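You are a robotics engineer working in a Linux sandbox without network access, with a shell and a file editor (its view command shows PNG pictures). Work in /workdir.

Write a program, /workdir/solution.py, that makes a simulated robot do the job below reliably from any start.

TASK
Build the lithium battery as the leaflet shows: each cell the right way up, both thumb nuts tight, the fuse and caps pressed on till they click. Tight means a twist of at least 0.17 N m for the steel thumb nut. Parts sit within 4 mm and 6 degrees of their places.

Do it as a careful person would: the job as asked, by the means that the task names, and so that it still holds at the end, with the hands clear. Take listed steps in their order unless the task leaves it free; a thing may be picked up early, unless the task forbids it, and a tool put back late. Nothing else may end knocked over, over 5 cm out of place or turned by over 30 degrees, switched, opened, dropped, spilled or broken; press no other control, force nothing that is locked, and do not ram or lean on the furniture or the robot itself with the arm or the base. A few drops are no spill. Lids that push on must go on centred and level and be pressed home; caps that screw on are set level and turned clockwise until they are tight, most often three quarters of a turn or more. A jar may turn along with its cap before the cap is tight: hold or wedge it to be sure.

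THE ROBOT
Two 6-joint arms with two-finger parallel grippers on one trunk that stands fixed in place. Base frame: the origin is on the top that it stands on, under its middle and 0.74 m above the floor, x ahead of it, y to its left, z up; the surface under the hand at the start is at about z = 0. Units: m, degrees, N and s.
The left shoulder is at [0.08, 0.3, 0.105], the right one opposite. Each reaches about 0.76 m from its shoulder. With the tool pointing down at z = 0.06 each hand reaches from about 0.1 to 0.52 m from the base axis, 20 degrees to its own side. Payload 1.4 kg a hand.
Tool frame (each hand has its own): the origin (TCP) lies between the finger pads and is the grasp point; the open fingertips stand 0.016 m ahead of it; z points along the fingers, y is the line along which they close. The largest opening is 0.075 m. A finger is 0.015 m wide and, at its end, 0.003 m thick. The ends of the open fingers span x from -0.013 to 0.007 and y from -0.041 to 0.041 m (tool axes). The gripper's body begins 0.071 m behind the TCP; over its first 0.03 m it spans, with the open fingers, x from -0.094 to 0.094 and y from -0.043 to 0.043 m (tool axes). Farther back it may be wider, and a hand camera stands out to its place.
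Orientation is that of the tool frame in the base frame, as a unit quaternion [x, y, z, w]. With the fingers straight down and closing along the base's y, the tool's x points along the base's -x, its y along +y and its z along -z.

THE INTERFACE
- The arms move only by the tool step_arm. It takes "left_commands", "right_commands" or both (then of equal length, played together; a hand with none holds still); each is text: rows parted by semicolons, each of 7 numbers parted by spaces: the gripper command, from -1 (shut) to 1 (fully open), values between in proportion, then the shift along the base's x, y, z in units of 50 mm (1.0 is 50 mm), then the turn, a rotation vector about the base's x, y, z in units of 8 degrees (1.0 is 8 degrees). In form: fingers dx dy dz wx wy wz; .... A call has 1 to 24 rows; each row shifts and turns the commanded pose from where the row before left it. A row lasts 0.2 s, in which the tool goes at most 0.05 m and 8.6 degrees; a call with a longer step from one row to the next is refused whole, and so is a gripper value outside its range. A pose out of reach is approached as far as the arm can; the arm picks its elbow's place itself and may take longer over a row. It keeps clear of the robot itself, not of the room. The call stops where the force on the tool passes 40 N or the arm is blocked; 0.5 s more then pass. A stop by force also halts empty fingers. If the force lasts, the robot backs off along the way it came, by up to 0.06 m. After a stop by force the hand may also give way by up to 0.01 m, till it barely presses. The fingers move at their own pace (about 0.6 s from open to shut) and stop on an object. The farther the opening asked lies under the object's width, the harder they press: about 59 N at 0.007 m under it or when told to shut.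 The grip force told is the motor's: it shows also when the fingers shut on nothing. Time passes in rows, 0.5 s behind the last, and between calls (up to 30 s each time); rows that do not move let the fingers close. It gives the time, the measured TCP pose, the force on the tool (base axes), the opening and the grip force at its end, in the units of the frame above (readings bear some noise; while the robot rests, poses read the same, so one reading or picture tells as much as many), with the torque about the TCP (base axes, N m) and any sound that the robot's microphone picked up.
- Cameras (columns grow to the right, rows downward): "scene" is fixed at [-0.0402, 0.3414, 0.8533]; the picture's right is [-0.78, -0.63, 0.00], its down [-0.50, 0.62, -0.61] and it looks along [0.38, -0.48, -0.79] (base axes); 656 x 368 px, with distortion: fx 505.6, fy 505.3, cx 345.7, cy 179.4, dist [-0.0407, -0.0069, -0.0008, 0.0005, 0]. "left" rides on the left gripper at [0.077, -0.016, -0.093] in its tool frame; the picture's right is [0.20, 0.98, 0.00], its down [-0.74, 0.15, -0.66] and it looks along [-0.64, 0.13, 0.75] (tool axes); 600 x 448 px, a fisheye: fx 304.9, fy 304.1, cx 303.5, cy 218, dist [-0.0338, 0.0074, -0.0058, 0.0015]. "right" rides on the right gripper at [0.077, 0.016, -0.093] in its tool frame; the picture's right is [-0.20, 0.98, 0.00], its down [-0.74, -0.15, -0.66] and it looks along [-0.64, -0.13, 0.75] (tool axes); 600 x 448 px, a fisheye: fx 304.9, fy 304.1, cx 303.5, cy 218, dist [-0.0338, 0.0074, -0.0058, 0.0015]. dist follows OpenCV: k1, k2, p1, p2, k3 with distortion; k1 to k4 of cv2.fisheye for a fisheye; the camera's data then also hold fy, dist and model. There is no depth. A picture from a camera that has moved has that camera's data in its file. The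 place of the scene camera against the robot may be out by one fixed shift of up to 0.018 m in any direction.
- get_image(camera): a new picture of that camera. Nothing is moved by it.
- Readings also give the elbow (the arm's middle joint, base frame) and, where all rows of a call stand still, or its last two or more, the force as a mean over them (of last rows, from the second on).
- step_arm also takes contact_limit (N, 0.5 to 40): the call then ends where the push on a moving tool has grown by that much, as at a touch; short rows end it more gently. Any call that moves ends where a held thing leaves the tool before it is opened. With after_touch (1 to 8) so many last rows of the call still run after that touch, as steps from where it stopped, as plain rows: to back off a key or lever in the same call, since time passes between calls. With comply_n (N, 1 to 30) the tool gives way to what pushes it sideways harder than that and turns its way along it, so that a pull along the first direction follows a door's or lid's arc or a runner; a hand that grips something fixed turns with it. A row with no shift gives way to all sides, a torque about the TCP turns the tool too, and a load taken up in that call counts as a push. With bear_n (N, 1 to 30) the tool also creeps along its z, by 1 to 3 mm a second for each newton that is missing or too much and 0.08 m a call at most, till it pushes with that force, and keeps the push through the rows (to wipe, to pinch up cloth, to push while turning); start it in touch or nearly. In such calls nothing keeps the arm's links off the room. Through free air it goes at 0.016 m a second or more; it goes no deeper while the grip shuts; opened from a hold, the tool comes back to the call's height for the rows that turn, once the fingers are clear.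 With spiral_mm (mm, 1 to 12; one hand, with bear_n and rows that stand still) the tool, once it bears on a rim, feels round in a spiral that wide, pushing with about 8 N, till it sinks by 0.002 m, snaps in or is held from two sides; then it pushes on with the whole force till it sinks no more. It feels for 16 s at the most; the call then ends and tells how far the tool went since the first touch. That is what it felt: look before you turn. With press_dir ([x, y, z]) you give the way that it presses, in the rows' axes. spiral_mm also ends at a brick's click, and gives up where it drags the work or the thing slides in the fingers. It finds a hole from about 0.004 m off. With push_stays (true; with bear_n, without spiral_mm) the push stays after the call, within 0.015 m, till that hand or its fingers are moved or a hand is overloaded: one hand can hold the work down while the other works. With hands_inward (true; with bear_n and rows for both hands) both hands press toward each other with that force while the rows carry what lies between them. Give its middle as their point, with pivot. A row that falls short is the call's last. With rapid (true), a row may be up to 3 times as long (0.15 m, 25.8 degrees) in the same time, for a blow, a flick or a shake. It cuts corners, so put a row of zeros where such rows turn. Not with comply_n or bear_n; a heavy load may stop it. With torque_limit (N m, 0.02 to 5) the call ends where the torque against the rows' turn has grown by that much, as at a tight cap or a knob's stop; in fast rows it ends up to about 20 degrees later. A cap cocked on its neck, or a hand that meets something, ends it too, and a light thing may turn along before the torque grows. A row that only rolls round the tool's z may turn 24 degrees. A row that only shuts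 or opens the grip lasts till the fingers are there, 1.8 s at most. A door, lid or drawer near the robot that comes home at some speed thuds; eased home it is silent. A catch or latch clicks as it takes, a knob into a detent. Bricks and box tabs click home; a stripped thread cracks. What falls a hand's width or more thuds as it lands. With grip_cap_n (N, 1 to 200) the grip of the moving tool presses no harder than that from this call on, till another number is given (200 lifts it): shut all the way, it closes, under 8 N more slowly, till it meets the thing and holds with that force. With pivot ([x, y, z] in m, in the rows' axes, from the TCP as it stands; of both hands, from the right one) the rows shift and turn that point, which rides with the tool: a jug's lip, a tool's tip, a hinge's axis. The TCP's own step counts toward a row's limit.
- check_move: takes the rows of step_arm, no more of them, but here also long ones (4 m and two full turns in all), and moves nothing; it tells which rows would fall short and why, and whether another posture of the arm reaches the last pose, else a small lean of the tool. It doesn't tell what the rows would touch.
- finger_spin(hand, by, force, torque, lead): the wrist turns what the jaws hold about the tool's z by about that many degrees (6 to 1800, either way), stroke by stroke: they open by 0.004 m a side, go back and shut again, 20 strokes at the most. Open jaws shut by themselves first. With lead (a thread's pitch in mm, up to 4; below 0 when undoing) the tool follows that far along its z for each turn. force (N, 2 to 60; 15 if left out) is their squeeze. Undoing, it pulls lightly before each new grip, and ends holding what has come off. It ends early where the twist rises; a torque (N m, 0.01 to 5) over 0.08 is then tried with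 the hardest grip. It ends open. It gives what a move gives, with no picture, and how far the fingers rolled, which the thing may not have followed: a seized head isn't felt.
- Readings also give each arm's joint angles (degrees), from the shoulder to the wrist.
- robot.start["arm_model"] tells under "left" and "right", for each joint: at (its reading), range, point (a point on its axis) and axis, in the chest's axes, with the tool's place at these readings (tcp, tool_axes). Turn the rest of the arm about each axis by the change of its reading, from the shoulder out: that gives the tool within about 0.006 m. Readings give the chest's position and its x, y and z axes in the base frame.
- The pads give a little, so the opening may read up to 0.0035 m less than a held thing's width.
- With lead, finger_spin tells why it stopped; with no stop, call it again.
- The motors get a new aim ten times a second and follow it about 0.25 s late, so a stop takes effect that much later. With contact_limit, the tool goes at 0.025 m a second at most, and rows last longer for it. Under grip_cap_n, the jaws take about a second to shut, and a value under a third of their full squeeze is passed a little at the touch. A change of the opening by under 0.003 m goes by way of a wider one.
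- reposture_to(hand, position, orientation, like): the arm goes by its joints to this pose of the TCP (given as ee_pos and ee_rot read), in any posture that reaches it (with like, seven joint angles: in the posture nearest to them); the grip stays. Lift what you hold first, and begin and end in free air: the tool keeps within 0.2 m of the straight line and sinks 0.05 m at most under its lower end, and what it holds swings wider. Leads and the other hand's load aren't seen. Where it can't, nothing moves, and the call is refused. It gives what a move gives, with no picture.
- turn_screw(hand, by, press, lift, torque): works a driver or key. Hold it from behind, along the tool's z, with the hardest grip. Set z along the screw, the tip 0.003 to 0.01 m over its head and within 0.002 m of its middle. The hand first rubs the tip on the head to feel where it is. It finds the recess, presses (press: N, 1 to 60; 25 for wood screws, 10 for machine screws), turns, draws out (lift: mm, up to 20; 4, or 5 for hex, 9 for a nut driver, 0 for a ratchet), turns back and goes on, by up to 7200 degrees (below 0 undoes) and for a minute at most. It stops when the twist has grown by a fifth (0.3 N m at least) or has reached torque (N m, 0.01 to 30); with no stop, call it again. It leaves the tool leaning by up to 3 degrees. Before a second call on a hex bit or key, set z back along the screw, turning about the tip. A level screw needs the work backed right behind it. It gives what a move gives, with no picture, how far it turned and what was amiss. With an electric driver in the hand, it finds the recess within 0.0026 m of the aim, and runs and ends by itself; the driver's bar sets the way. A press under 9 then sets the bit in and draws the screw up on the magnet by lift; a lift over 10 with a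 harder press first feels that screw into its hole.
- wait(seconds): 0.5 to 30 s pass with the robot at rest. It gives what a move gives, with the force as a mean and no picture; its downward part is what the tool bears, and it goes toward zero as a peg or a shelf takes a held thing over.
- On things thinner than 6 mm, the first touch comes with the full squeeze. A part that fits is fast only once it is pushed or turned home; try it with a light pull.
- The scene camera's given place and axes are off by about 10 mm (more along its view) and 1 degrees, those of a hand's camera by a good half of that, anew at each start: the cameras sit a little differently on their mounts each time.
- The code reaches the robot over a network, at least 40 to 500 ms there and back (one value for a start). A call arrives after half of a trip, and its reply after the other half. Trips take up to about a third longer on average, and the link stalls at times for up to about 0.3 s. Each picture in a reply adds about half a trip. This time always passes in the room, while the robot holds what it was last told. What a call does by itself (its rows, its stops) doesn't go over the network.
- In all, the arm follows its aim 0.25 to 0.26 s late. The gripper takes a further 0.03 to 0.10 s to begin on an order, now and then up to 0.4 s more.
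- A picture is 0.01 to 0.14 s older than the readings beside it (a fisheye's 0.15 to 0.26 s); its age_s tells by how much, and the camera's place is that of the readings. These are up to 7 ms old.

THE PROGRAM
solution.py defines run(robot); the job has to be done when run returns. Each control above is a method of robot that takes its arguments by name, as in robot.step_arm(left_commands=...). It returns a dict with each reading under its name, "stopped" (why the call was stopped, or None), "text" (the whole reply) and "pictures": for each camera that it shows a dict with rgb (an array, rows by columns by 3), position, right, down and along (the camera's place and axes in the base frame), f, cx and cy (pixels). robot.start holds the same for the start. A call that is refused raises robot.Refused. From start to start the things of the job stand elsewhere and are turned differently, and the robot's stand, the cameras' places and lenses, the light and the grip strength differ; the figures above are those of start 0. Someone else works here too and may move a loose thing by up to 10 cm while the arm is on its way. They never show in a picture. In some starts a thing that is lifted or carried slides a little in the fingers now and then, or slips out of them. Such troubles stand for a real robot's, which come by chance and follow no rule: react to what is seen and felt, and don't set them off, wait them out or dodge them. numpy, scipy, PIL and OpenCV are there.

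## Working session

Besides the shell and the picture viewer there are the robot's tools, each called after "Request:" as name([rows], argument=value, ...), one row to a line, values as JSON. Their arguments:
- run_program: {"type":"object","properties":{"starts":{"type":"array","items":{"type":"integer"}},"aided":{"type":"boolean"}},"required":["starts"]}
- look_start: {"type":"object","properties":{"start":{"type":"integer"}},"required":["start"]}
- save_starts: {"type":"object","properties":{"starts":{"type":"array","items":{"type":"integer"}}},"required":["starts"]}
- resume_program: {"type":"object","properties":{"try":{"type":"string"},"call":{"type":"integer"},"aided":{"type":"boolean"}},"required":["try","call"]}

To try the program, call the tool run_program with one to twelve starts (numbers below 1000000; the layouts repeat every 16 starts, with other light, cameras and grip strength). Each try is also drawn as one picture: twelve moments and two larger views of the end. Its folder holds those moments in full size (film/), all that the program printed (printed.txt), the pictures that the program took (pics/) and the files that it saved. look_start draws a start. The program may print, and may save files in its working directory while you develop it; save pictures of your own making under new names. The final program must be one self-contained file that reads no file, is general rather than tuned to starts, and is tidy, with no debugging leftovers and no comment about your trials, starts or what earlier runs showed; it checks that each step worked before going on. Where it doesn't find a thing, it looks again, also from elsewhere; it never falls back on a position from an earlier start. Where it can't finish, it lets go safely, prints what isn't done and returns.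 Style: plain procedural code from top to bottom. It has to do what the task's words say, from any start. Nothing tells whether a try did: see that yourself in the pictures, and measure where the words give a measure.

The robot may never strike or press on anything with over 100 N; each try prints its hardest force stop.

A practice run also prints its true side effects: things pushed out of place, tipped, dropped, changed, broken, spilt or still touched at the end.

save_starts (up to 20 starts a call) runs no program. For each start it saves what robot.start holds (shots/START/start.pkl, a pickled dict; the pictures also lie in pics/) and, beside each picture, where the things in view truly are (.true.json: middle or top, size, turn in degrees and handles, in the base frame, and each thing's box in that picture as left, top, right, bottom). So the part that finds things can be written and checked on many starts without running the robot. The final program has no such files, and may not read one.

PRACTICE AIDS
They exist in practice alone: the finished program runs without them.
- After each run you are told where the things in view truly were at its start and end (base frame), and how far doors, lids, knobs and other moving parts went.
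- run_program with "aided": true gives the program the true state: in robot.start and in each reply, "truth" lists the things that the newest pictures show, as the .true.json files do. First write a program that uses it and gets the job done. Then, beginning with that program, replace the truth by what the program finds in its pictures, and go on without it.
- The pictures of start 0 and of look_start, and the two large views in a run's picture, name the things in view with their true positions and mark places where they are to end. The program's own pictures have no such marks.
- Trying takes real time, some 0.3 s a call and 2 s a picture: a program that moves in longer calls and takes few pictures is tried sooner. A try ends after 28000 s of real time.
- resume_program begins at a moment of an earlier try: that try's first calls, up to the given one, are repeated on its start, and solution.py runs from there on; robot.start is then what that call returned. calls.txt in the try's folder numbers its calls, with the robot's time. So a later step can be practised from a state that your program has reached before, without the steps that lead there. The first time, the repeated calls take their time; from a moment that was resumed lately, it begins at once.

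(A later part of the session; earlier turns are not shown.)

```bash
cd /workdir; cat src/90_track.py src/91_handle.py
```

```text
# ---------------------------------------------------------------- keeping track of the parts

# How far a part may be from where it is believed to be: on the bench, in its seat, in the fingers, or as seen from
# an arm that is pushed aside.
NEAR = np.array([5, 5, 2, 0.15 * DEG, 0.15 * DEG, 4 * DEG])
SEATED = np.array([0.3, 0.3, 0.03, 0.01 * DEG, 0.01 * DEG, 0.3 * DEG])
GRIPPED = np.array([0.3, 0.3, 0.3, 0.1 * DEG, 0.4 * DEG, 0.5 * DEG])
SLIPPED = np.array([3, 0.3, 3, 0.3 * DEG, 6 * DEG, 3 * DEG])
SHAKEN = np.array([5, 5, 5, 0.3 * DEG, 0.3 * DEG, 0.5 * DEG])
REACHES = (10, 7, 4, 2.5, 1.5)
IN_SIGHT = 110


def is_small(part):
    return part['kind'] in SMALL


def is_link(part):
    return part['kind'].endswith('link')


def riding(part, borne):
    return [(other['kind'], inv(part['pose']) @ other['pose']) for other in borne]


def sight(view, part, spread, axes=None, reaches=REACHES, borne=()):
    """Fits a part, with any parts borne by it, near where it is believed to be.

    Returns its pose, the share of the edges that are found there, and the number of edges in sight.
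    """
    others = solids_but(part, *borne)
    fits = [fit(view, part['kind'], part['pose'], spread, others, reaches[first:], axes, riding(part, borne))
            for first in range(0, len(reaches) - 1, 2)]
    return max(fits, key=lambda found: found[1] * found[2])


def top_of_stack():
    """The uppermost of the big parts that are built in."""
    return next(part for kind in LANDMARKS[::-1] for part in seated() if part['kind'] == kind)


def move_stack(top, pose):
    base = pose @ inv(top['seat'])
    for part in seated():
        part['pose'] = base @ part['seat']


def stack_parts():
    """The top of the battery and, while that is the holder, the cells in it."""
    top = top_of_stack()
    return [top] + [part for part in seated() if part is not top and top['kind'] == 'holder']


def stack_in_sight(view, tool):
    """How many of the battery's edges the camera would see past its load with the tool in this pose."""
    top, *cells = stack_parts()
    held = ARMS[view['arm']]['held']
    others = solids_but(top, held, *cells) + (solids_of(held['kind'], tool @ held['in hand']) if held else [])
    return len(visible_edges({**view, 'tool': tool}, top['kind'], top['pose'], others, riding(top, cells)))


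def sight_stack(view):
    """Measures where the battery stands, by its top; it may have been moved. Returns whether it is seen."""
    top, *cells = stack_parts()
    last, sideways = top['pose'], (view['tool'] @ view['mount'])[:3, :2]

    def starts():
        yield [last]
        yield [at(*sideways @ shift) @ last for shift in itertools.product((-6, 0, 6), repeat=2)]
        yield [like(pose, last, np.pi) for pose in guesses([view], top['kind'], around(last, 130), 4, last[2, 3])]

    best, most = last, 0
    for poses in starts():
        to_beat = 1.15 * most
        for start in poses:
            move_stack(top, start)
            spread = SHAKEN if apart(start, last) < 10 else LOOSE
            pose, support, count = sight(view, top, spread, view['tool'], (20, 14, *REACHES), cells)
            support *= min(1, count / 60) * (1 if apart(pose, last) < 20 or support > 0.5 else 0)
            if support > max(most, to_beat):
                best, most = pose, support
        if most > 0.55:
            break
    seen = most > (0.32 if top['kind'] == 'holder' else 0.42)
    move_stack(top, best if seen else last)
    return seen


def holds(arm):
    """Whether the fingers still have their load between them."""
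    return ARMS[arm]['held'] is not None and ARMS[arm]['opening'] > 4


def edges_of(view, part, pose):
    """The visible edges of a part in this pose, their pixels and their normals."""
    edges = visible_edges(view, part['kind'], pose, solids_but(part))
    return (edges, *in_pixels(view, pose, edges))


def learn_load(view, part, pose):
    """Notes how a part sits in the fingers, and just where the picture shows its edges."""
    edges, pixels, normals = edges_of(view, part, pose)
    offsets, clear = nearest_edges(view, pixels, normals, 2.5)
    marks = [values[clear > 0.5] for values in (edges, pixels + offsets[:, None] * normals, normals)]
    part.update({'pose': pose, 'in hand': inv(view['tool']) @ pose, 'marks': marks, 'gauged': False})


def slid_pose(view, part):
    """The pose that fits best of all those into which a part can slide or swivel between the fingers."""
    axes, others = view['tool'] @ turn(y=-np.arcsin(view['tool'][2, 0])), solids_but(part)
    spread, pitches = (SLIPPED * [1, 1, 1, 1, 0.1, 0.3], [0]) if is_small(part) else (SLIPPED, [0, -14, 14, -28, 28])
    starts = [axes @ twist([x, 0, z, 0, pitch * DEG, 0]) @ inv(axes) @ part['pose']
              for x, z, pitch in itertools.product((0, -6, 6, -12, 12), (0, 6), pitches) if abs(x * pitch) < 100]
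    for reaches in ((10, 7, 4), (4, 2.5, 1.5)):
        fits = [fit(view, part['kind'], start, spread, others, reaches, axes) for start in starts]
        starts = [pose for pose, _, _ in sorted(fits, key=lambda found: (0.3 - found[1]) * found[2])[:4]]
    return starts[0]


def telling(view, pose, rival, edges, pixels, normals):
    """How well the picture shows those of a pose's edges that the rival pose would put elsewhere."""
    shifts = project(view, carry(rival, edges[:, :3])) - project(view, carry(pose, edges[:, :3]))
    moved = np.abs((shifts * normals).sum(axis=1)) > 1.5
    return found_edges(*nearest_edges(view, pixels, normals, 1.5))[moved].mean() if moved.sum() > 5 else np.nan


def sight_load(view, fresh=False):
    """Measures how the held part sits in the fingers, if it is freshly taken or has slid. Returns whether it is there."""
    part = ARMS[view['arm']]['held']
    if not holds(view['arm']):
        return False
    old = part['pose'] = view['tool'] @ part['in hand']
    if fresh:
        old = sight(view, part, GRIPPED, view['tool'])[0]
        learn_load(view, part, old)
        marks = edges_of(view, part, old)
    else:
        bare = ~hidden(solids_but(part), eye_of(view), carry(old, part['marks'][0][:, :3]), 0.8)
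        marks = [values[bare] for values in part['marks']]
        if bare.sum() < 10 or found_edges(*nearest_edges(view, *marks[1:], 1.5)).mean() > 0.7:
            return True
    new = slid_pose(view, part)
    before, after = telling(view, old, new, *marks), telling(view, new, old, *edges_of(view, part, new))
    jump = norm(project(view, carry(new, marks[0][:, :3])) - project(view, carry(old, marks[0][:, :3])), axis=1)
    if before < 0.33 and after > before + 0.3 and (fresh or jump.mean() > 2.2):
        learn_load(view, part, new)
    return True


def sight_loose(view, part):
    """Measures where a part is on the bench, near where it is believed to be. Returns how sure that is."""
    if part['pose'][2, 2] > FLAT:
        part['pose'] = at(z=-part['pose'][2, 3]) @ level(part['pose'])
    middle = middle_of(part['kind'], part['pose'])
    ray = eye_of(view) - middle
    height_known = is_small(part) and ray[2] > 0.4 * norm(ray)
    pose, support, _ = sight(view, part, NEAR * [1, 1, 0.15 if height_known else 1, 1, 1, 1], at(*middle))
    sure = support * np.sqrt(colour_match(view, part['kind'], pose, solids_but(part))[0])
    if sure > least_sure(part['kind']):
        part['pose'] = pose
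    return sure


def in_view(view, part):
    return colour_match(view, part['kind'], part['pose'], solids_but(part))[1] > 0.5


def spot(view, part):
    """Measures where a loose part is, or finds it close by if it has been moved. Returns whether it is seen."""
    kind, sure = part['kind'], sight_loose(view, part)
    seen = sure > least_sure(kind)
    if sure < 0.5 and upright(part['pose']):
        others = [other for other in PARTS if other is not part]
        finds = standing_finds([view], kind, around(part['pose'], 25 if seen else 120), others)
        found, surer = max(finds, key=lambda entry: entry[1], default=(None, 0))
        if surer > max(sure + 0.1, 0.4, least_sure(kind)):
            part['pose'], seen = min(alike(kind, level(found)), key=lambda pose: miss(pose, part['pose'])), True
    return seen


def review(view, place, target=None):
    """Measures anew what stands round a place, but for one part. Returns the parts that are no longer seen there."""
    near = [part for part in loose() if part is not target and apart(part['pose'], place) < 150]
    gone = [part for part in near if in_view(view, part) and not spot(view, part)]
    if apart(top_of_stack()['pose'], place) < 220 and stack_in_sight(view, view['tool']) > 2 * IN_SIGHT:
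        sight_stack(view)
    return gone


# ---------------------------------------------------------------- taking and setting down

def lift(robot, arm, height):
    goal = leaned(arm, at(z=height) @ tool_of(arm))
    if goal is not None:
        slide(robot, arm, goal)


def rise(robot, arm):
    """Draws the hand and its load straight up until they are above all parts."""
    held = ARMS[arm]['held']
    poses = column(arm, tool_of(arm), ARMS[arm]['opening'], held and (held['kind'], held['in hand']))
    if poses is None:
        lift(robot, arm, 40)
    else:
        follow(robot, arm, [joints_for(arm, pose) for pose in poses + poses[-1:]])


def reach_for(robot, part, way):
    """Brings the open fingers round a part, and forgets the part if it isn't there. Returns whether they are round it."""
    arm, grasp, opening = way['arm'], way['grasp'], way['width'] + PICK_ROOM
    part['pose'], ARMS[arm]['told opening'] = way['start'], opening
    if not take_turn(robot, arm) or not travel(robot, arm, column(arm, part['pose'] @ grasp, opening)[-1]):
        return False
    seen = False
    for height in (32, 4, 0):
        view, before = look(robot, arm), part['pose']
        if height == 32:
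            review(view, part['pose'], part)
        if in_view(view, part):
            seen = spot(view, part)
            if not seen:
                forget(part)
                return False
        goal = at(z=height) @ part['pose'] @ grasp
        if (apart(before, part['pose']) > 15 or leeway(joints_for(arm, part['pose'] @ grasp)) < 0
                or clearance(arm, part['pose'] @ grasp, opening, obstacles(part)) < 0):
            return False
        if height and not travel(robot, arm, leaned(arm, goal) if height > 20 else goal):
            return False
    return seen and (settle(robot, arm, goal, 1.0) or miss(tool_of(arm), goal) < 2.5)


def pick(robot, part, way):
    """Takes a part as planned. Returns whether it is in the hand."""
    arm, grasp = way['arm'], way['grasp']
    if not reach_for(robot, part, way):
        return False
    off = untwist(inv(tool_of(arm)) @ part['pose'] @ grasp)
    set_fingers(robot, arm, 0)
    part.update({'in hand': twist(off * [1, 0, 1, 0, 1, 0]) @ inv(grasp), 'width': way['width'], 'home': part['pose']})
    if abs(ARMS[arm]['opening'] + 1.2 - way['width']) > 3.5:
        set_fingers(robot, arm, way['width'] + PICK_ROOM)
        rise(robot, arm)
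        forget(part)
        return False
    ARMS[arm]['held'] = part
    rise(robot, arm)
    return holds(arm) and sight_load(look(robot, arm), fresh=True)


def let_go(robot, arm, room):
    """Takes the push off the held part, opens the fingers a little and draws them up."""
    nudge(robot, arm, tool_of(arm), touching=True)
    set_fingers(robot, arm, min(OPEN, ARMS[arm]['opening'] + 1 + room))
    ARMS[arm]['held'] = None
    lift(robot, arm, 35)


def set_down(robot, arm, pose):
    """Sets the held part on the bench, and forgets it unless it is seen to stay as planned. Returns whether it is let go there."""
    part = ARMS[arm]['held']
    for height in (30, 6):
        if not travel(robot, arm, leaned(arm, at(z=height) @ pose @ inv(part['in hand']))) or not sight_load(look(robot, arm)):
            return False
    goal = pose @ inv(part['in hand'])
    work_down(robot, arm, at(z=5) @ goal, at(z=-2) @ goal, pose[:3, 3], 3)
    part['pose'] = pose
    let_go(robot, arm, PICK_ROOM)
    if not upright(part['home']) or not spot(look(robot, arm), part):
        rise(robot, arm)
        forget(part)
    return True


# ---------------------------------------------------------------- putting a part into its seat

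# For each kind: what it sits on, how far above its seat it first meets that, the push (N) that it enters with,
# the radius in which it can slide about on the rim, and how far off it may land and still go in.
FITS = {'plus cell': ('holder', 20, 5.5, 1.5, 2), 'frame': ('holder', 37, 4, 1.5, 2.5), 'red link': ('frame', 9, 3.5, 1.5, 1.7),
        'cover': ('holder', 15, 4, 1.5, 2.5), 'nut': ('holder', 7.3, 3, 1, 1.7), 'fuse': ('cover', 8, 11, 0.6, 1.3),
        'red cap': ('red link', 12.7, 7, 0, 1.2), 'black cap': ('black link', 12.7, 7, 0, 1.2)}
FITS.update({'minus cell': FITS['plus cell'], 'black link': FITS['red link'], 'wide link': FITS['red link']})
# How high over its seat a part is clear of the battery; the hollow cover comes down over the rods before it meets them.
CLEAR = {kind: entry[1] for kind, entry in FITS.items()} | {'cover': 28}
CLICKING = ('fuse', 'red cap', 'black cap')


def glance(robot, arm, view):
    """Moves the load aside to see the battery that it hides. Returns False if the battery isn't seen where it should be."""
    held, points, count, best = ARMS[arm]['held'], obstacles(ARMS[arm]['held']), 45, None
    for radius in (50, 75, 110):
        for yaw in ALL_ROUND[::2]:
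            pose = leaned(arm, at(*carry(turn(z=yaw), [radius, 0, 3])) @ view['tool'])
            if pose is not None and clearance(arm, pose, view['opening'], points, (held['kind'], held['in hand'])) > 6:
                count, best = max((count, best), (stack_in_sight(view, pose), pose), key=lambda entry: entry[0])
        if count > IN_SIGHT:
            break
    if not travel(robot, arm, best):
        return True
    view = look(robot, arm)
    return sight_load(view) and (sight_stack(view) or count < IN_SIGHT)


def watch(robot, arm, anchor, insist=False):
    """Looks at the held part and, unless it hides that, at what it goes onto. Returns whether all is as it should be."""
    view = look(robot, arm)
    if not sight_load(view):
        return False
    if stack_in_sight(view, view['tool']) < IN_SIGHT or not sight_stack(view):
        return not insist or glance(robot, arm, view)
    top = top_of_stack()
    if anchor is not top:
        pose, support, count = sight(view, anchor, SEATED, reaches=REACHES[-3:])
        if support > 0.45 and count > 20:
            anchor.update(pose=pose, seat=top['seat'] @ inv(top['pose']) @ pose)
    return True


def tool_over(part, anchor, seat, height, aside=(0, 0)):
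    """The tool's pose that holds the part so high over its seat, and so far aside."""
    return anchor['pose'] @ seat @ at(*aside, height) @ inv(part['in hand'])


def off_seat(part, anchor, seat):
    return untwist(inv(anchor['pose'] @ seat) @ part['pose'])


def height_over(part, anchor, seat):
    """How high the part's highest corner stands over its place in the seat."""
    return carry(inv(anchor['pose'] @ seat) @ part['pose'], 0.9 * corners(SHAPES[part['kind']][0], 0))[:, 2].max()


def gauge(robot, arm, goal):
    """Stands a low part on the battery for a moment, beside its seat, which shows just how far from the camera it is held."""
    part, top = ARMS[arm]['held'], top_of_stack()
    points, load, roof = obstacles(part), (part['kind'], part['in hand']), top['pose'] @ at(z=SHAPES[top['kind']][0][6])
    spots = level_grid(np.arange(-84, 85, 7), np.arange(-35, 36, 7), 0).reshape(-1, 3)
    aside = np.abs(spots - carry(inv(roof), goal[:3, 3]))[:, :2]
    spots = carry(roof, spots[np.all((aside > 6.5) & (aside < 20), axis=1)] if is_link(part) else spots)
    part['gauged'] = True
    for spot in sorted(spots, key=lambda spot: norm(spot - goal[:3, 3])):
        tools = [at(*spot - goal[:3, 3] + [0, 0, height]) @ goal @ inv(part['in hand']) for height in (0, 7, 16, 25)]
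        if all(leeway(joints_for(arm, tool)) > DEG and clearance(arm, tool, part['width'], points, load) > 6
               for tool in tools[1:]) and travel(robot, arm, tools[1]):
            break
    else:
        return True
    work_down(robot, arm, at(z=5) @ tools[0], tools[0], spot, 3.5)
    view = look(robot, arm)
    if not sight_load(view):
        return False
    if sight_stack(view):
        ray = carry(part['pose'], [0, 0, 12]) - eye_of(view)
        shift = ray * (SHAPES[top['kind']][0][6] - (inv(top['pose']) @ part['pose'])[2, 3]) / ray[2]
        if norm(shift) < 10:
            part['in hand'] = inv(view['tool']) @ at(*shift) @ part['pose']
    part['gauged'] = True
    slide(robot, arm, tools[-1])
    return True


def needs_gauging(part):
    return (is_small(part) or is_link(part)) and not part['gauged']


def approach(robot, arm, anchor, seat):
    """Brings the held part close over its seat. Returns whether it got there and, as it is held, can go on."""
    part = ARMS[arm]['held']
    above = column(arm, tool_over(part, anchor, seat, 0), ARMS[arm]['opening'], (part['kind'], part['in hand']))
    if above is None or not travel(robot, arm, above[-1]) or not watch(robot, arm, anchor):
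        return False
    if needs_gauging(part) and not gauge(robot, arm, anchor['pose'] @ seat):
        return False
    hover = CLEAR[part['kind']] + 10
    if not travel(robot, arm, leaned(arm, tool_over(part, anchor, seat, hover))) or not watch(robot, arm, anchor, insist=True):
        return False
    over_seat, in_seat = (tool_over(part, anchor, seat, height) for height in (hover, 0))
    if leeway(joints_for(arm, in_seat)) < 0 or clearance(arm, in_seat, part['width'] + RELEASE_ROOM, obstacles(part)) < -1:
        return False
    return miss(tool_of(arm), over_seat) < 15 or travel(robot, arm, leaned(arm, over_seat))


def next_aim(misses, catch):
    """Where the mouth most likely is, against where it is seen to be, after these touchdowns have missed it."""
    grid = level_grid(*[np.arange(-6, 6.1, 0.5)] * 2, 0)[..., :2]
    odds = np.exp(-norm(grid, axis=-1) / 1.5)
    for missed in misses:
        odds *= 1 - 0.85 * np.exp(-(norm(grid - missed, axis=-1) / catch) ** 4)
    return grid.reshape(-1, 2)[cv2.GaussianBlur(odds, (0, 0), catch).argmax()]


def enter(robot, arm, anchor, seat):
    """Feels the held part into the mouth of its seat, trying round about if need be. Returns whether it is in."""
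    part, misses = ARMS[arm]['held'], []
    _, mouth, force, radius, catch = FITS[part['kind']]
    for _ in range(10):
        aside = next_aim(misses, catch)
        if not misses:
            slide(robot, arm, tool_over(part, anchor, seat, mouth + 5), 7)
        for _ in range(4):
            nudge(robot, arm, tool_over(part, anchor, seat, mouth + 3, aside))
            if not watch(robot, arm, anchor) or needs_gauging(part):
                return False
            off = off_seat(part, anchor, seat) - [*aside, mouth + 3, 0, 0, 0]
            if norm(off[:2]) < 0.6 * catch and abs(off[2]) < 2 and norm(off[3:]) < 1.2 * DEG:
                break
        work_down(robot, arm, tool_over(part, anchor, seat, mouth + 2, aside), tool_over(part, anchor, seat, mouth - 1, aside),
                  part['pose'][:3, 3], force, radius)
        if not watch(robot, arm, anchor):
            return False
        landed = off_seat(part, anchor, seat)[:2]
        if height_over(part, anchor, seat) < mouth - 2.5 and norm(landed) < (4.5 if is_small(part) else 8):
            return True
        if needs_gauging(part):
            return False
        misses.append(aside if radius > 0.8 else landed)
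        if norm(landed) > 4:
            slide(robot, arm, at(z=mouth + 3 - off_seat(part, anchor, seat)[2]) @ tool_of(arm))
    return False


def push_home(robot, arm, anchor, seat):
    """Works the part down into its seat, until it clicks if it is of that kind. Returns whether it is there."""
    part = ARMS[arm]['held']
    clicks = part['kind'] in CLICKING
    for force in (14, 19, 26) if clicks else (4, 6, 9):
        start = tool_over(part, anchor, seat, max(0, off_seat(part, anchor, seat)[2] - 2))
        work_down(robot, arm, start, tool_over(part, anchor, seat, 0), part['pose'][:3, 3], force)
        if not watch(robot, arm, anchor):
            return False
        if height_over(part, anchor, seat) < 3.5 and (not clicks or any('snap' in sound for sound in HEARD)):
            return True
    return height_over(part, anchor, seat) < 1.3


def sits(view, part):
    """Whether a part is seen in its seat."""
    if not sight_stack(view):
        return False
    if part is top_of_stack():
        return abs(part_of('holder')['pose'][2, 3]) < 5 and part['pose'][2, 2] > np.cos(2.5 * DEG)
    pose, support, _ = sight(view, part, SEATED * [1, 1, 30, 1, 1, 1])
    return support > 0.33 and norm(untwist(inv(part['pose']) @ pose)[:3]) < 6


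def leave(robot, arm, anchor, seat):
    """Lets go of the part in its seat and looks at it, if need be twice. Returns whether it is seen there."""
    part = ARMS[arm]['held']
    unturned = at(*seat[:3, 3])
    part.update(seat=anchor['seat'] @ unturned, pose=anchor['pose'] @ unturned)
    let_go(robot, arm, RELEASE_ROOM)
    if sits(look(robot, arm), part):
        return True
    view = look_from(robot, arm, over(arm, *part['pose'][:2, 3], yaw_of(tool_of(arm) @ DOWN), 190))
    return view is not None and sits(view, part)
```

```bash
cd /workdir; cat src/92_nuts.py src/93_task.py
```

```text
# ---------------------------------------------------------------- turning the thumb nuts
# Angles here count clockwise, seen from above.

# The light grip (N) slips on the nut before it can do harm. The twists (N m) are as read, with the wrist's friction.
LIGHT_GRIP, HARD_GRIP = 24, 200
SNUG, TIGHT = 0.17, 0.35
CLEAR_OF_NUT, TURN = 34, 2 * np.pi


def nut_pose(nut):
    """A nut halfway down its thread, where the fingers stay while it turns."""
    return level(nut['pose']) @ at(z=-2.5)


def plan_strokes(nut):
    """The arm, the grasp and the first and last angle of the longest stroke about the nut's rod; or None."""
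    points, pose, best = obstacles(nut), nut_pose(nut), (20 * DEG, None)
    angles = np.arange(48) * 7.5 * DEG
    for (grasp, _, cost), arm in itertools.product(grasps_of('nut'), SIDE):
        tools = [pose @ at(yaw=-angle) @ grasp for angle in angles]
        free = [min(leeway(joints_for(arm, at(z=z) @ tool)) for z in (0, 6)) > 3 * DEG
                and clearance(arm, tool, CLEAR_OF_NUT, points) > 3 for tool in tools]
        count, first = max((np.argmin(np.append(np.roll(free, -first), False)), first) for first in range(48))
        if angles[count - 1] * (count > 0) - cost > best[0]:
            best = angles[count - 1] - cost, {'arm': arm, 'grasp': grasp, 'first': angles[first], 'last': angles[first] + angles[count - 1]}
    return best[1]


def on_nut(nut, strokes, angle):
    return nut_pose(nut) @ at(yaw=-angle) @ strokes['grasp']


def angle_of(nut, strokes):
    """The angle at which the tool stands."""
    middle = (strokes['first'] + strokes['last']) / 2
    return middle - yaw_of(tool_of(strokes['arm']) @ inv(on_nut(nut, strokes, middle)))


def swing_to(robot, nut, strokes, angle, step=7.5 * DEG, **options):
    """Turns the tool about the rod."""
    start = angle_of(nut, strokes)
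    angles = np.append(np.linspace(start, angle, int(abs(angle - start) / step) + 2)[1:], angle)
    return follow(robot, strokes['arm'], [joints_for(strokes['arm'], on_nut(nut, strokes, angle)) for angle in angles], **options)


def go_to_nut(robot, nut):
    """Puts open fingers round a nut on its rod. Returns the plan of the strokes, or None."""
    strokes = plan_strokes(nut)
    if strokes is None or not take_turn(robot, strokes['arm']):
        return None
    arm, middle = strokes['arm'], (strokes['first'] + strokes['last']) / 2
    ARMS[arm]['told opening'] = CLEAR_OF_NUT + 4
    for height in (30, 0):
        pose = leaned(arm, at(z=height) @ on_nut(nut, strokes, middle)) if height else on_nut(nut, strokes, middle)
        if pose is None or not travel(robot, arm, pose) or not sight_stack(look(robot, arm)):
            return None
    return strokes


def grip_nut(robot, nut, strokes, angle, force):
    """Opens the fingers, turns them to an angle and shuts them again. Returns whether they hold the nut."""
    arm = strokes['arm']
    if ARMS[arm]['told opening'] < CLEAR_OF_NUT:
        set_fingers(robot, arm, CLEAR_OF_NUT)
    swing_to(robot, nut, strokes, angle)
    set_fingers(robot, arm, 0, grip_cap_n=force)
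    return abs(ARMS[arm]['opening'] - 23) < 3


def run_nut(robot, nut, strokes, amount):
    """Runs a nut down by so much, or back if that is below zero. Returns whether it became snug on the way; None if it is missed."""
    start, end = (strokes['first'], strokes['last'])[::int(np.sign(amount))]
    while abs(amount) > DEG:
        if not grip_nut(robot, nut, strokes, start, LIGHT_GRIP if amount > 0 else HARD_GRIP):
            return None
        stroke = min(amount, end - start, key=abs)
        reply = swing_to(robot, nut, strokes, start + stroke, touching=True)
        if amount > 0 and (reply['stopped'] or reply[strokes['arm'] + '_wrist_torque'][2] > SNUG):
            return True
        amount -= stroke
    return False


def tighten(robot, nut, strokes):
    """Turns a snug nut on in small steps until the twist is there twice running. Returns whether it is."""
    for _ in range(int(3 * TURN / (strokes['last'] - strokes['first']))):
        if not grip_nut(robot, nut, strokes, strokes['first'], HARD_GRIP):
            return False
        felt = 0
        for angle in np.arange(strokes['first'] + 5 * DEG, strokes['last'], 9 * DEG):
            before, felt = felt, swing_to(robot, nut, strokes, angle, 3 * DEG, touching=True)[strokes['arm'] + '_wrist_torque'][2]
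            if min(before, felt) > TIGHT:
                return True
    return False


def leave_nut(robot, strokes):
    nudge(robot, strokes['arm'], tool_of(strokes['arm']), touching=True)
    set_fingers(robot, strokes['arm'], CLEAR_OF_NUT, grip_cap_n=HARD_GRIP)
    rise(robot, strokes['arm'])


def fasten(robot, first, second):
    """Tightens both nuts. Returns whether both are tight.

    The rods stand outside the cells, so one nut alone would tip the cover like a see-saw. The first nut therefore
    stops short of the cover, and the second is eased again before the first comes down.
    """
    for nut, amounts, finish in ((first, [4.2], False), (second, [9, -0.55], False), (first, [5], True), (second, [], True)):
        strokes = go_to_nut(robot, nut)
        if strokes is None:
            return False
        done = all(run_nut(robot, nut, strokes, amount * TURN) is not None for amount in amounts)
        done = done and (not finish or tighten(robot, nut, strokes))
        leave_nut(robot, strokes)
        if not done:
            return False
    return True


# ---------------------------------------------------------------- when something has gone wrong

def look_closer(robot, part):
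    """Finds a part once more from close by, which tells better whether it is one and how it lies."""
    kind, (x, y, _) = part['kind'], middle_of(part['kind'], part['pose'])
    arms = sorted(SIDE, key=lambda arm: norm([x, y] - foot(arm)[:2]))
    for arm, height, yaw in itertools.product(arms, (75, 115), (0, -50, 50)):
        view = look_from(robot, arm, over(arm, x, y, yaw * DEG, height))
        if view is not None and in_view(view, part):
            forget(part)
            adopt({kind: finds_after_fall(view, kind, around(at(x, y), 20))})
            return


def search(robot, arm, place):
    """Looks for the missing parts, first round a place and then all over the bench. Returns whether all are found."""
    (x, y), middle = place[:2, 3], part_of('holder')['pose'][1, 3]
    stations = [(own, (x + dx, y + dy, yaw * DEG)) for own in sorted(SIDE, key=lambda own: own != arm)
                for dx, dy, yaw in ((20, 0, 0), (0, -60, -60), (0, 60, 60))]
    stations += [(own, (x, middle + y, yaw * DEG)) for own in STATIONS for x, y, yaw in STATIONS[own]]
    for own, station in stations:
        view = look_from(robot, own, over(own, *station))
        if view is None:
            continue
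        for part in review(view, place) if apart(view['tool'], place) < 100 else []:
            forget(part)
        for part in adopt({kind: finds_after_fall(view, kind, BARE_BENCH) for kind in NEEDED if missing(kind)}):
            if part['kind'] in FALLS:
                look_closer(robot, part)
        if not any(map(missing, NEEDED)):
            return True
    return False


def free_hand(robot, arm):
    """Sets what the hand still holds on the bench, or forgets where that is if it has lost it, and draws the hand up."""
    part = ARMS[arm]['held']
    if holds(arm):
        rise(robot, arm)
        grasp, others = inv(part['in hand']), (obstacles(part), solids_but(part))
        rests = [at(yaw=yaw) for yaw in np.arange(0, PERIOD[part['kind']] + 0.1, np.pi / 4)]
        places = sorted(holdable(alike(part['kind'], part['home'], *free_places(part, rests)), grasp, part['width']),
                        key=lambda pose: access(arm, part['kind'], pose, grasp, part['width'] + PICK_ROOM, 10, *others))
        for pose in (*places[:1], part['home'], *places[1:4]):
            if not holds(arm) or set_down(robot, arm, pose):
                break
    if ARMS[arm]['held'] is not None and not holds(arm):
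        ARMS[arm]['held'] = None
        forget(part)
    rise(robot, arm)


def came_out(robot, arm, part):
    """Whether a part that was put into its seat turns up on the bench."""
    lacking = missing(part['kind'])
    NEEDED[part['kind']] += 1
    search(robot, arm, part['pose'])
    turned_up = missing(part['kind']) <= lacking
    NEEDED[part['kind']] -= 1
    if turned_up:
        forget(part)
    return turned_up


# ---------------------------------------------------------------- the job

def choose(kind, seat):
    """A loose part of this kind and the way to its seat or, where that is awkward, to a better place on the bench."""
    anchor, plumb = part_of(FITS[kind][0]), CLEAR[kind] + 8
    goal = at(*anchor['pose'][:2, 3], anchor['seat'][2, 3], yaw_of(anchor['pose'])) @ seat
    best, chosen = {'cost': np.inf}, None
    parts = sorted((part for part in loose() if part['kind'] == kind and upright(part['pose'])),
                   key=lambda part: -remoteness(part['pose']))
    for part in parts:
        way = best['cost'] > 1.4 and plan(part, [goal], plumb)
        if way and way['cost'] < best['cost']:
            best, chosen = {**way, 'seat': seat @ inv(goal) @ way['end']}, part
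    for part in parts:
        way = best['cost'] > 1.7 and part['moves'] < 2 and plan_relay(part, rests_of(part, yaw_of(goal)), [goal], plumb)
        if way and way['cost'] + 0.3 < best['cost']:
            best, chosen = way, part
    return chosen, chosen and best


def next_move(kind, seat):
    """The part to be moved next and its way: one that has fallen over, else one of this kind; or None twice."""
    for part in loose():
        way = not upright(part['pose']) and plan_rescue(part)
        if way:
            return part, way
    return choose(kind, seat)


def make_way(kind, seat):
    """A neighbour that hinders the next move, and the way to take it aside; or None twice."""
    wanted = [part['pose'] for part in loose() if part['kind'] == kind]
    near = [(min(apart(part['pose'], pose) for pose in wanted + [part_of(FITS[kind][0])['pose'] @ seat]), part)
            for part in loose() if wanted and upright(part['pose']) and part['moves'] < 2]
    everything, hindering = PARTS[:], []
    for _, part in [entry for entry in sorted(near, key=lambda entry: entry[0]) if 0 < entry[0] < 200][:5]:
        forget(part)
        hindering.insert(0, part)
        if next_move(kind, seat)[1]:
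            break
    else:
        hindering = []
    PARTS[:] = everything
    return next(((part, way) for part, way in zip(hindering, map(plan_aside, hindering)) if way), (None, None))


def put_in(robot, arm, seat):
    """Puts the held part into a seat. Returns whether it is seen to sit there."""
    part = ARMS[arm]['held']
    anchor = part_of(FITS[part['kind']][0])
    HEARD.clear()
    for _ in range(3):
        if all(step(robot, arm, anchor, seat) for step in (approach, enter, push_home)):
            return leave(robot, arm, anchor, seat) or not came_out(robot, arm, part)
        if not holds(arm):
            return False
        nudge(robot, arm, tool_of(arm), touching=True)
        rise(robot, arm)
        if not sight_load(look(robot, arm), fresh=True):
            return False
    return False


def move(robot, part, way):
    """Takes a part to its seat or its new place as planned, and clears up if need be. Returns whether it got there."""
    arm = way['arm']
    done = pick(robot, part, way) and (put_in(robot, arm, way['seat']) if 'seat' in way else set_down(robot, arm, way['end']))
    part['moves'] += done
    if not done:
        FAILED.append((part['kind'], arm, way['grasp']))
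    if not done or not is_known(part):
        place = tool_of(arm) if ARMS[arm]['held'] else part['pose']
        free_hand(robot, arm)
        if not holds(arm):
            search(robot, arm, place)
    return done


def build_in(robot, kind, seat):
    """Fetches a part of this kind and puts it into a seat, trying again if that goes wrong. Returns whether it is in."""
    FAILED.clear()
    for _ in range(16):
        if any(map(holds, SIDE)):
            return False
        part, way = next_move(kind, seat)
        if not way and missing(kind) and search(robot, 'right', part_of('holder')['pose']):
            continue
        if not way:
            part, way = make_way(kind, seat)
        if not way:
            return False
        if move(robot, part, way) and 'seat' in way:
            return True
    return False


def make_room(robot):
    """Moves those low parts away from the holder that the growing battery would shut in."""
    for part in [part for part in loose() if (is_small(part) or is_link(part)) and upright(part['pose'])]:
        way = is_known(part) and not any(map(holds, SIDE)) and hemmed_in(part, part['pose']) and plan_aside(part)
        if way:
            move(robot, part, way)


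def steps():
    """The leaflet's steps in their order: a name and the seats that are filled in it."""
    wells = [('plus cell' if x in COLUMNS[::2] else 'minus cell', at(x, y, 6)) for x in COLUMNS for y in ROWS]
    wells.sort(key=lambda well: -remoteness(part_of('holder')['pose'] @ well[1]))
    return [('cells', wells),
            ('frame', [('frame', at(z=76))]),
            ('links', [('wide link', at()), ('red link', at(-54)), ('black link', at(54))]),
            ('cover', [('cover', at(z=85))]),
            ('nuts', [('nut', at(x, 0, 105.7)) for x in RODS]),
            ('fuse', [('fuse', at(0, -20, 14.7))]),
            ('caps', [(kind, at(0, -12, 24.8)) for kind in ('red cap', 'black cap')])]


def build(robot, undone):
    """Works through the steps, striking each off the list once it is done."""
    if not survey(robot):
        print('Not all parts were found.')
        return
    for name, seats in steps():
        if name in ('cells', 'frame', 'cover'):
            make_room(robot)
        for kind, seat in seats:
            if not build_in(robot, kind, seat):
                print(f'A {kind} could not be put in.')
                return
        if name == 'nuts' and not fasten(robot, *[part for part in PARTS if part['kind'] == 'nut']):
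            print('The nuts could not be tightened.')
            return
        undone.remove(name)


def finish(robot):
    """Leaves both hands empty and clear of the work."""
    for arm in SIDE:
        free_hand(robot, arm)
        if holds(arm):
            slide(robot, arm, at(z=-tool_of(arm)[2, 3]) @ tool_of(arm), contact_limit=8)
            let_go(robot, arm, PICK_ROOM)
    for arm in SIDE:
        park(robot, arm)


def run(robot):
    undone = ['cells', 'frame', 'links', 'cover', 'nuts', 'fuse', 'caps']
    begin(robot)
    try:
        build(robot, undone)
    except robot.Refused as refusal:
        print('The robot refused a call:', refusal)
    finish(robot)
    print('Not done: ' + ', '.join(undone) if undone else 'The battery is built.')
```

```bash
cd /workdir; cat dev/lg.sh dev/pl.py dev/f2.py dev/lib.py dev/multi.py; ls runs | tail -15
```

```text
#!/bin/bash
# lg.sh run [last n lines] [v]: compact log
f=$(ls -d /workdir/runs/$1*|head -1)/out.txt
if [ -z "$3" ]; then grep -v "next_aim\|approach True\|reach_for True\|enter True\|push_home True\|leave True\|swing_to\|^      off\|head pan\|# put" $f; else grep -v "head pan\|next_aim  @\|swing_to -" $f; fi | cut -c1-${W:-125} | tail -${2:-1000}
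# pl.py layouts... : dry run of the planner
exec(open('/workdir/dev/lib.py').read())
S=pickle.load(open('/workdir/v/states.pkl','rb'))
def tag(w): return '%s%.1f/%d'%(w['arm'][0],w['cost'],round(np.arcsin(w['grasp'][2,0])/DEG))
O=[]
def move(robot,part,way):
    if 'seat' in way:
        if way['cost']>1.7: O.append('%s:%s'%(part['kind'],tag(way)))
        A=part_of(FITS[part['kind']][0]);part.update(seat=A['seat']@way['seat'],pose=A['pose']@way['seat'])
    else:
        O.append('(%s %s)'%(part['kind'],tag(way)));part['pose']=way['end'];part['moves']+=1
    return True
def survey(robot): return True
def search(*a): return False
def fasten(robot,*N):
    for n in N:
        s=plan_strokes(n);O.append('st%d'%((s['last']-s['first'])/DEG) if s else 'NOSTROKE')
    return True
def go(k):
    restore({'state':S[k]});t=time.time();O[:]=['L%d'%k];U=['cells', 'frame', 'links', 'cover', 'nuts', 'fuse', 'caps']
    for a in ARMS.values(): a['held']=None
    build(None,U)
    print(*O,U or '','t%.0f'%(time.time()-t),flush=True)
if __name__=='__main__':
    from multiprocessing import Pool
    Pool(2).map(go,[int(a) for a in sys.argv[1:]] or range(16),1)
# planning of rescues from the survey states: layout kind lean side yaw...
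exec(open('/workdir/dev/lib.py').read())
S=pickle.load(open('/workdir/v/states.pkl','rb'))
def go(job):
    k,kind,lean,side,yaw=job
    restore({'state':S[k]})
    for a in ARMS.values(): a['held']=None
    order=['plus cell','minus cell','frame','wide link','red link','black link','cover','nut','fuse','red cap','black cap']
    gone=order[:order.index(kind)]*('cell' not in kind)
    PARTS[:]=[p for p in PARTS if p['kind'] not in gone]
    if 'cell' not in kind: PARTS.append({'kind':'battery','pose':part_of('holder')['pose'],'seat':at(),'moves':0})
    p=part_of(kind);p['pose']=at(*p['pose'][:2,3],0,yaw*DEG)@lying(kind,lean*DEG,side*DEG)
    t=time.time();w=plan_rescue(p)
    print('L%d'%k,kind,lean,side,'yaw',yaw,p['pose'][:2,3].round(),'->',w and '%s c%.2f lean %.0f tilt0 %.0f camz %.0f'%(w['arm'],w['cost'],np.arccos(np.clip(w['end'][2,2],-1,1))/DEG,np.arccos(-(w['start']@w['grasp'])[2,2])/DEG,(w['start']@w['grasp']@GIVEN_MOUNT['right'])[2,3]),'t%.0f'%(time.time()-t),flush=True)
if __name__=='__main__':
    from multiprocessing import Pool
    rng=np.random.default_rng(int(sys.argv[1]));J=[]
    for kind in ('plus cell','red link','nut','fuse','red cap'):
        for lean,side in FALLS[kind]:
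            for _ in range(int(sys.argv[2])): J.append((int(rng.integers(16)),kind,lean,side,int(rng.integers(-180,180))))
    Pool(2).map(go,J,1)
import glob,pickle,sys,os,time
sys.path.insert(0,'/workdir/dev')
exec(compile(''.join(open(f).read() for f in sorted(glob.glob('/workdir/src/[0-9]*.py'))),'/workdir/v/all.py','exec'))
open('/workdir/v/all.py','w').write(''.join(open(f).read() for f in sorted(glob.glob('/workdir/src/[0-9]*.py'))))
from sheet import sheet
np.set_printoptions(suppress=True,linewidth=200,precision=2)
SETS=sorted(glob.glob('/workdir/runs/00[78]_start*'),key=lambda s:int(s.split('start')[1])%16)
def reset():
    for a in SIDE: ARMS[a]=dict(errors=np.zeros(8),mount=GIVEN_MOUNT[a].copy())
def rgb(view): return (255*np.clip(view['light'],0,1)**(0.75/2.2)).astype(np.uint8)
def draw(view,items,s=2,crop=None,others=()):
    im=cv2.resize(rgb(view),None,fx=s,fy=s,interpolation=cv2.INTER_CUBIC);U=[]
    for it in items:
        kind,pose=it[:2]
        E=visible_edges(view,kind,pose,others)
        if not len(E): continue
        u=project(view,carry(pose,E[:,:3]));U.append(u)
        for p in (u+0.5)*s-0.5: cv2.circle(im,tuple((p*16).round().astype(int)),14,it[2] if len(it)>2 else (0,255,0),-1,cv2.LINE_AA,4)
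    if crop is not None and U:
        u=np.vstack(U);a=np.maximum(u.min(0)-crop,0).astype(int)*s;b=(u.max(0)+crop).astype(int)*s;im=im[a[1]:b[1],a[0]:b[0]]
    return im[::-1,::-1]
def show(M):
    v=untwist(M);return np.r_[v[:3],v[3:]/DEG]
def load(run):
    return pickle.load(open(glob.glob('/workdir/runs/%s*'%run)[0]+'/log.pkl','rb'))
def restore(e):
    import copy
    s=copy.deepcopy(e['state']);ARMS.update(s['ARMS']);PARTS[:]=s['PARTS'];[p.setdefault('moves',0) for p in PARTS];BARE_BENCH[:]=s.get('BARE',BENCH);ROOM.clear();ROOM.update(s['ROOM'])
    if 'pic' in e:
        p=dict(e['pic']);p['rgb']=cv2.imdecode(p['rgb'],1);return make_view(e['arm'],p,ARMS[e['arm']]['opening'])
def pics(run): return [e for e in load(run) if 'pic' in e]
# multi.py cols scale run:calls ... : like vw.py for several runs, by call number
import sys,subprocess,cv2,numpy as np,pickle,glob,os
exec(open('/workdir/dev/lib.py').read())
ims=[];lab=[]
for a in sys.argv[3:]:
  run,cs=a.split(':');L=load(run if '_' in run else os.environ['R']+'_start'+run);I=[i for i,e in enumerate(L) if 'pic' in e]
  for c in cs.split(','):
    k=min(range(len(I)),key=lambda k:abs(L[I[k]]['state']['calls']-int(c)))
    e=L[I[k]];v=restore(e);ns=L[min(I[k]+1,len(L)-1)]['state'];nx=ns['PARTS']
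    if len(nx)==len(PARTS): 
        for p,q in zip(PARTS,nx):
            if p is not ARMS[e['arm']]['held']: p['pose']=q['pose'] if apart(p['pose'],q['pose'])<15 else p['pose']
            elif 'in hand' in q: p['pose']=v['tool']@q['in hand']
    s=3;im=cv2.resize(rgb(v),None,fx=s,fy=s,interpolation=cv2.INTER_CUBIC)
    if not os.environ.get('RAW'):
      for p in PARTS:
        if apart(p['pose'],v['tool'])<150 and (p['seat'] is None or 'cell' not in p['kind'] or part_of('frame')['seat'] is None):
            E=visible_edges(v,p['kind'],p['pose'],solids_but(p))
            for u in (project(v,carry(p['pose'],E[:,:3]))+0.5)*s-0.5: cv2.circle(im,tuple((u*16).round().astype(int)),20,(0,255,0) if p is not ARMS[e['arm']]['held'] else (255,0,255),-1,cv2.LINE_AA,4)
    x0,x1,y0,y1=eval(os.environ.get('CROP','130,470,20,330'))
    ims.append(im[y0*s:y1*s,x0*s:x1*s][::-1,::-1]);lab.append('%s %s c%d'%(run[-3:],e['tag'],e['state']['calls']))
sheet(ims,int(sys.argv[1]),'/workdir/v/a.png',float(sys.argv[2]),lab)
040_start72
040_start73
040_start77
041_start78
041_start79
041_start80
041_start81
041_start82
041_start83
041_start84
041_start85
041_start86
041_start87
041_start88
041_start89
```

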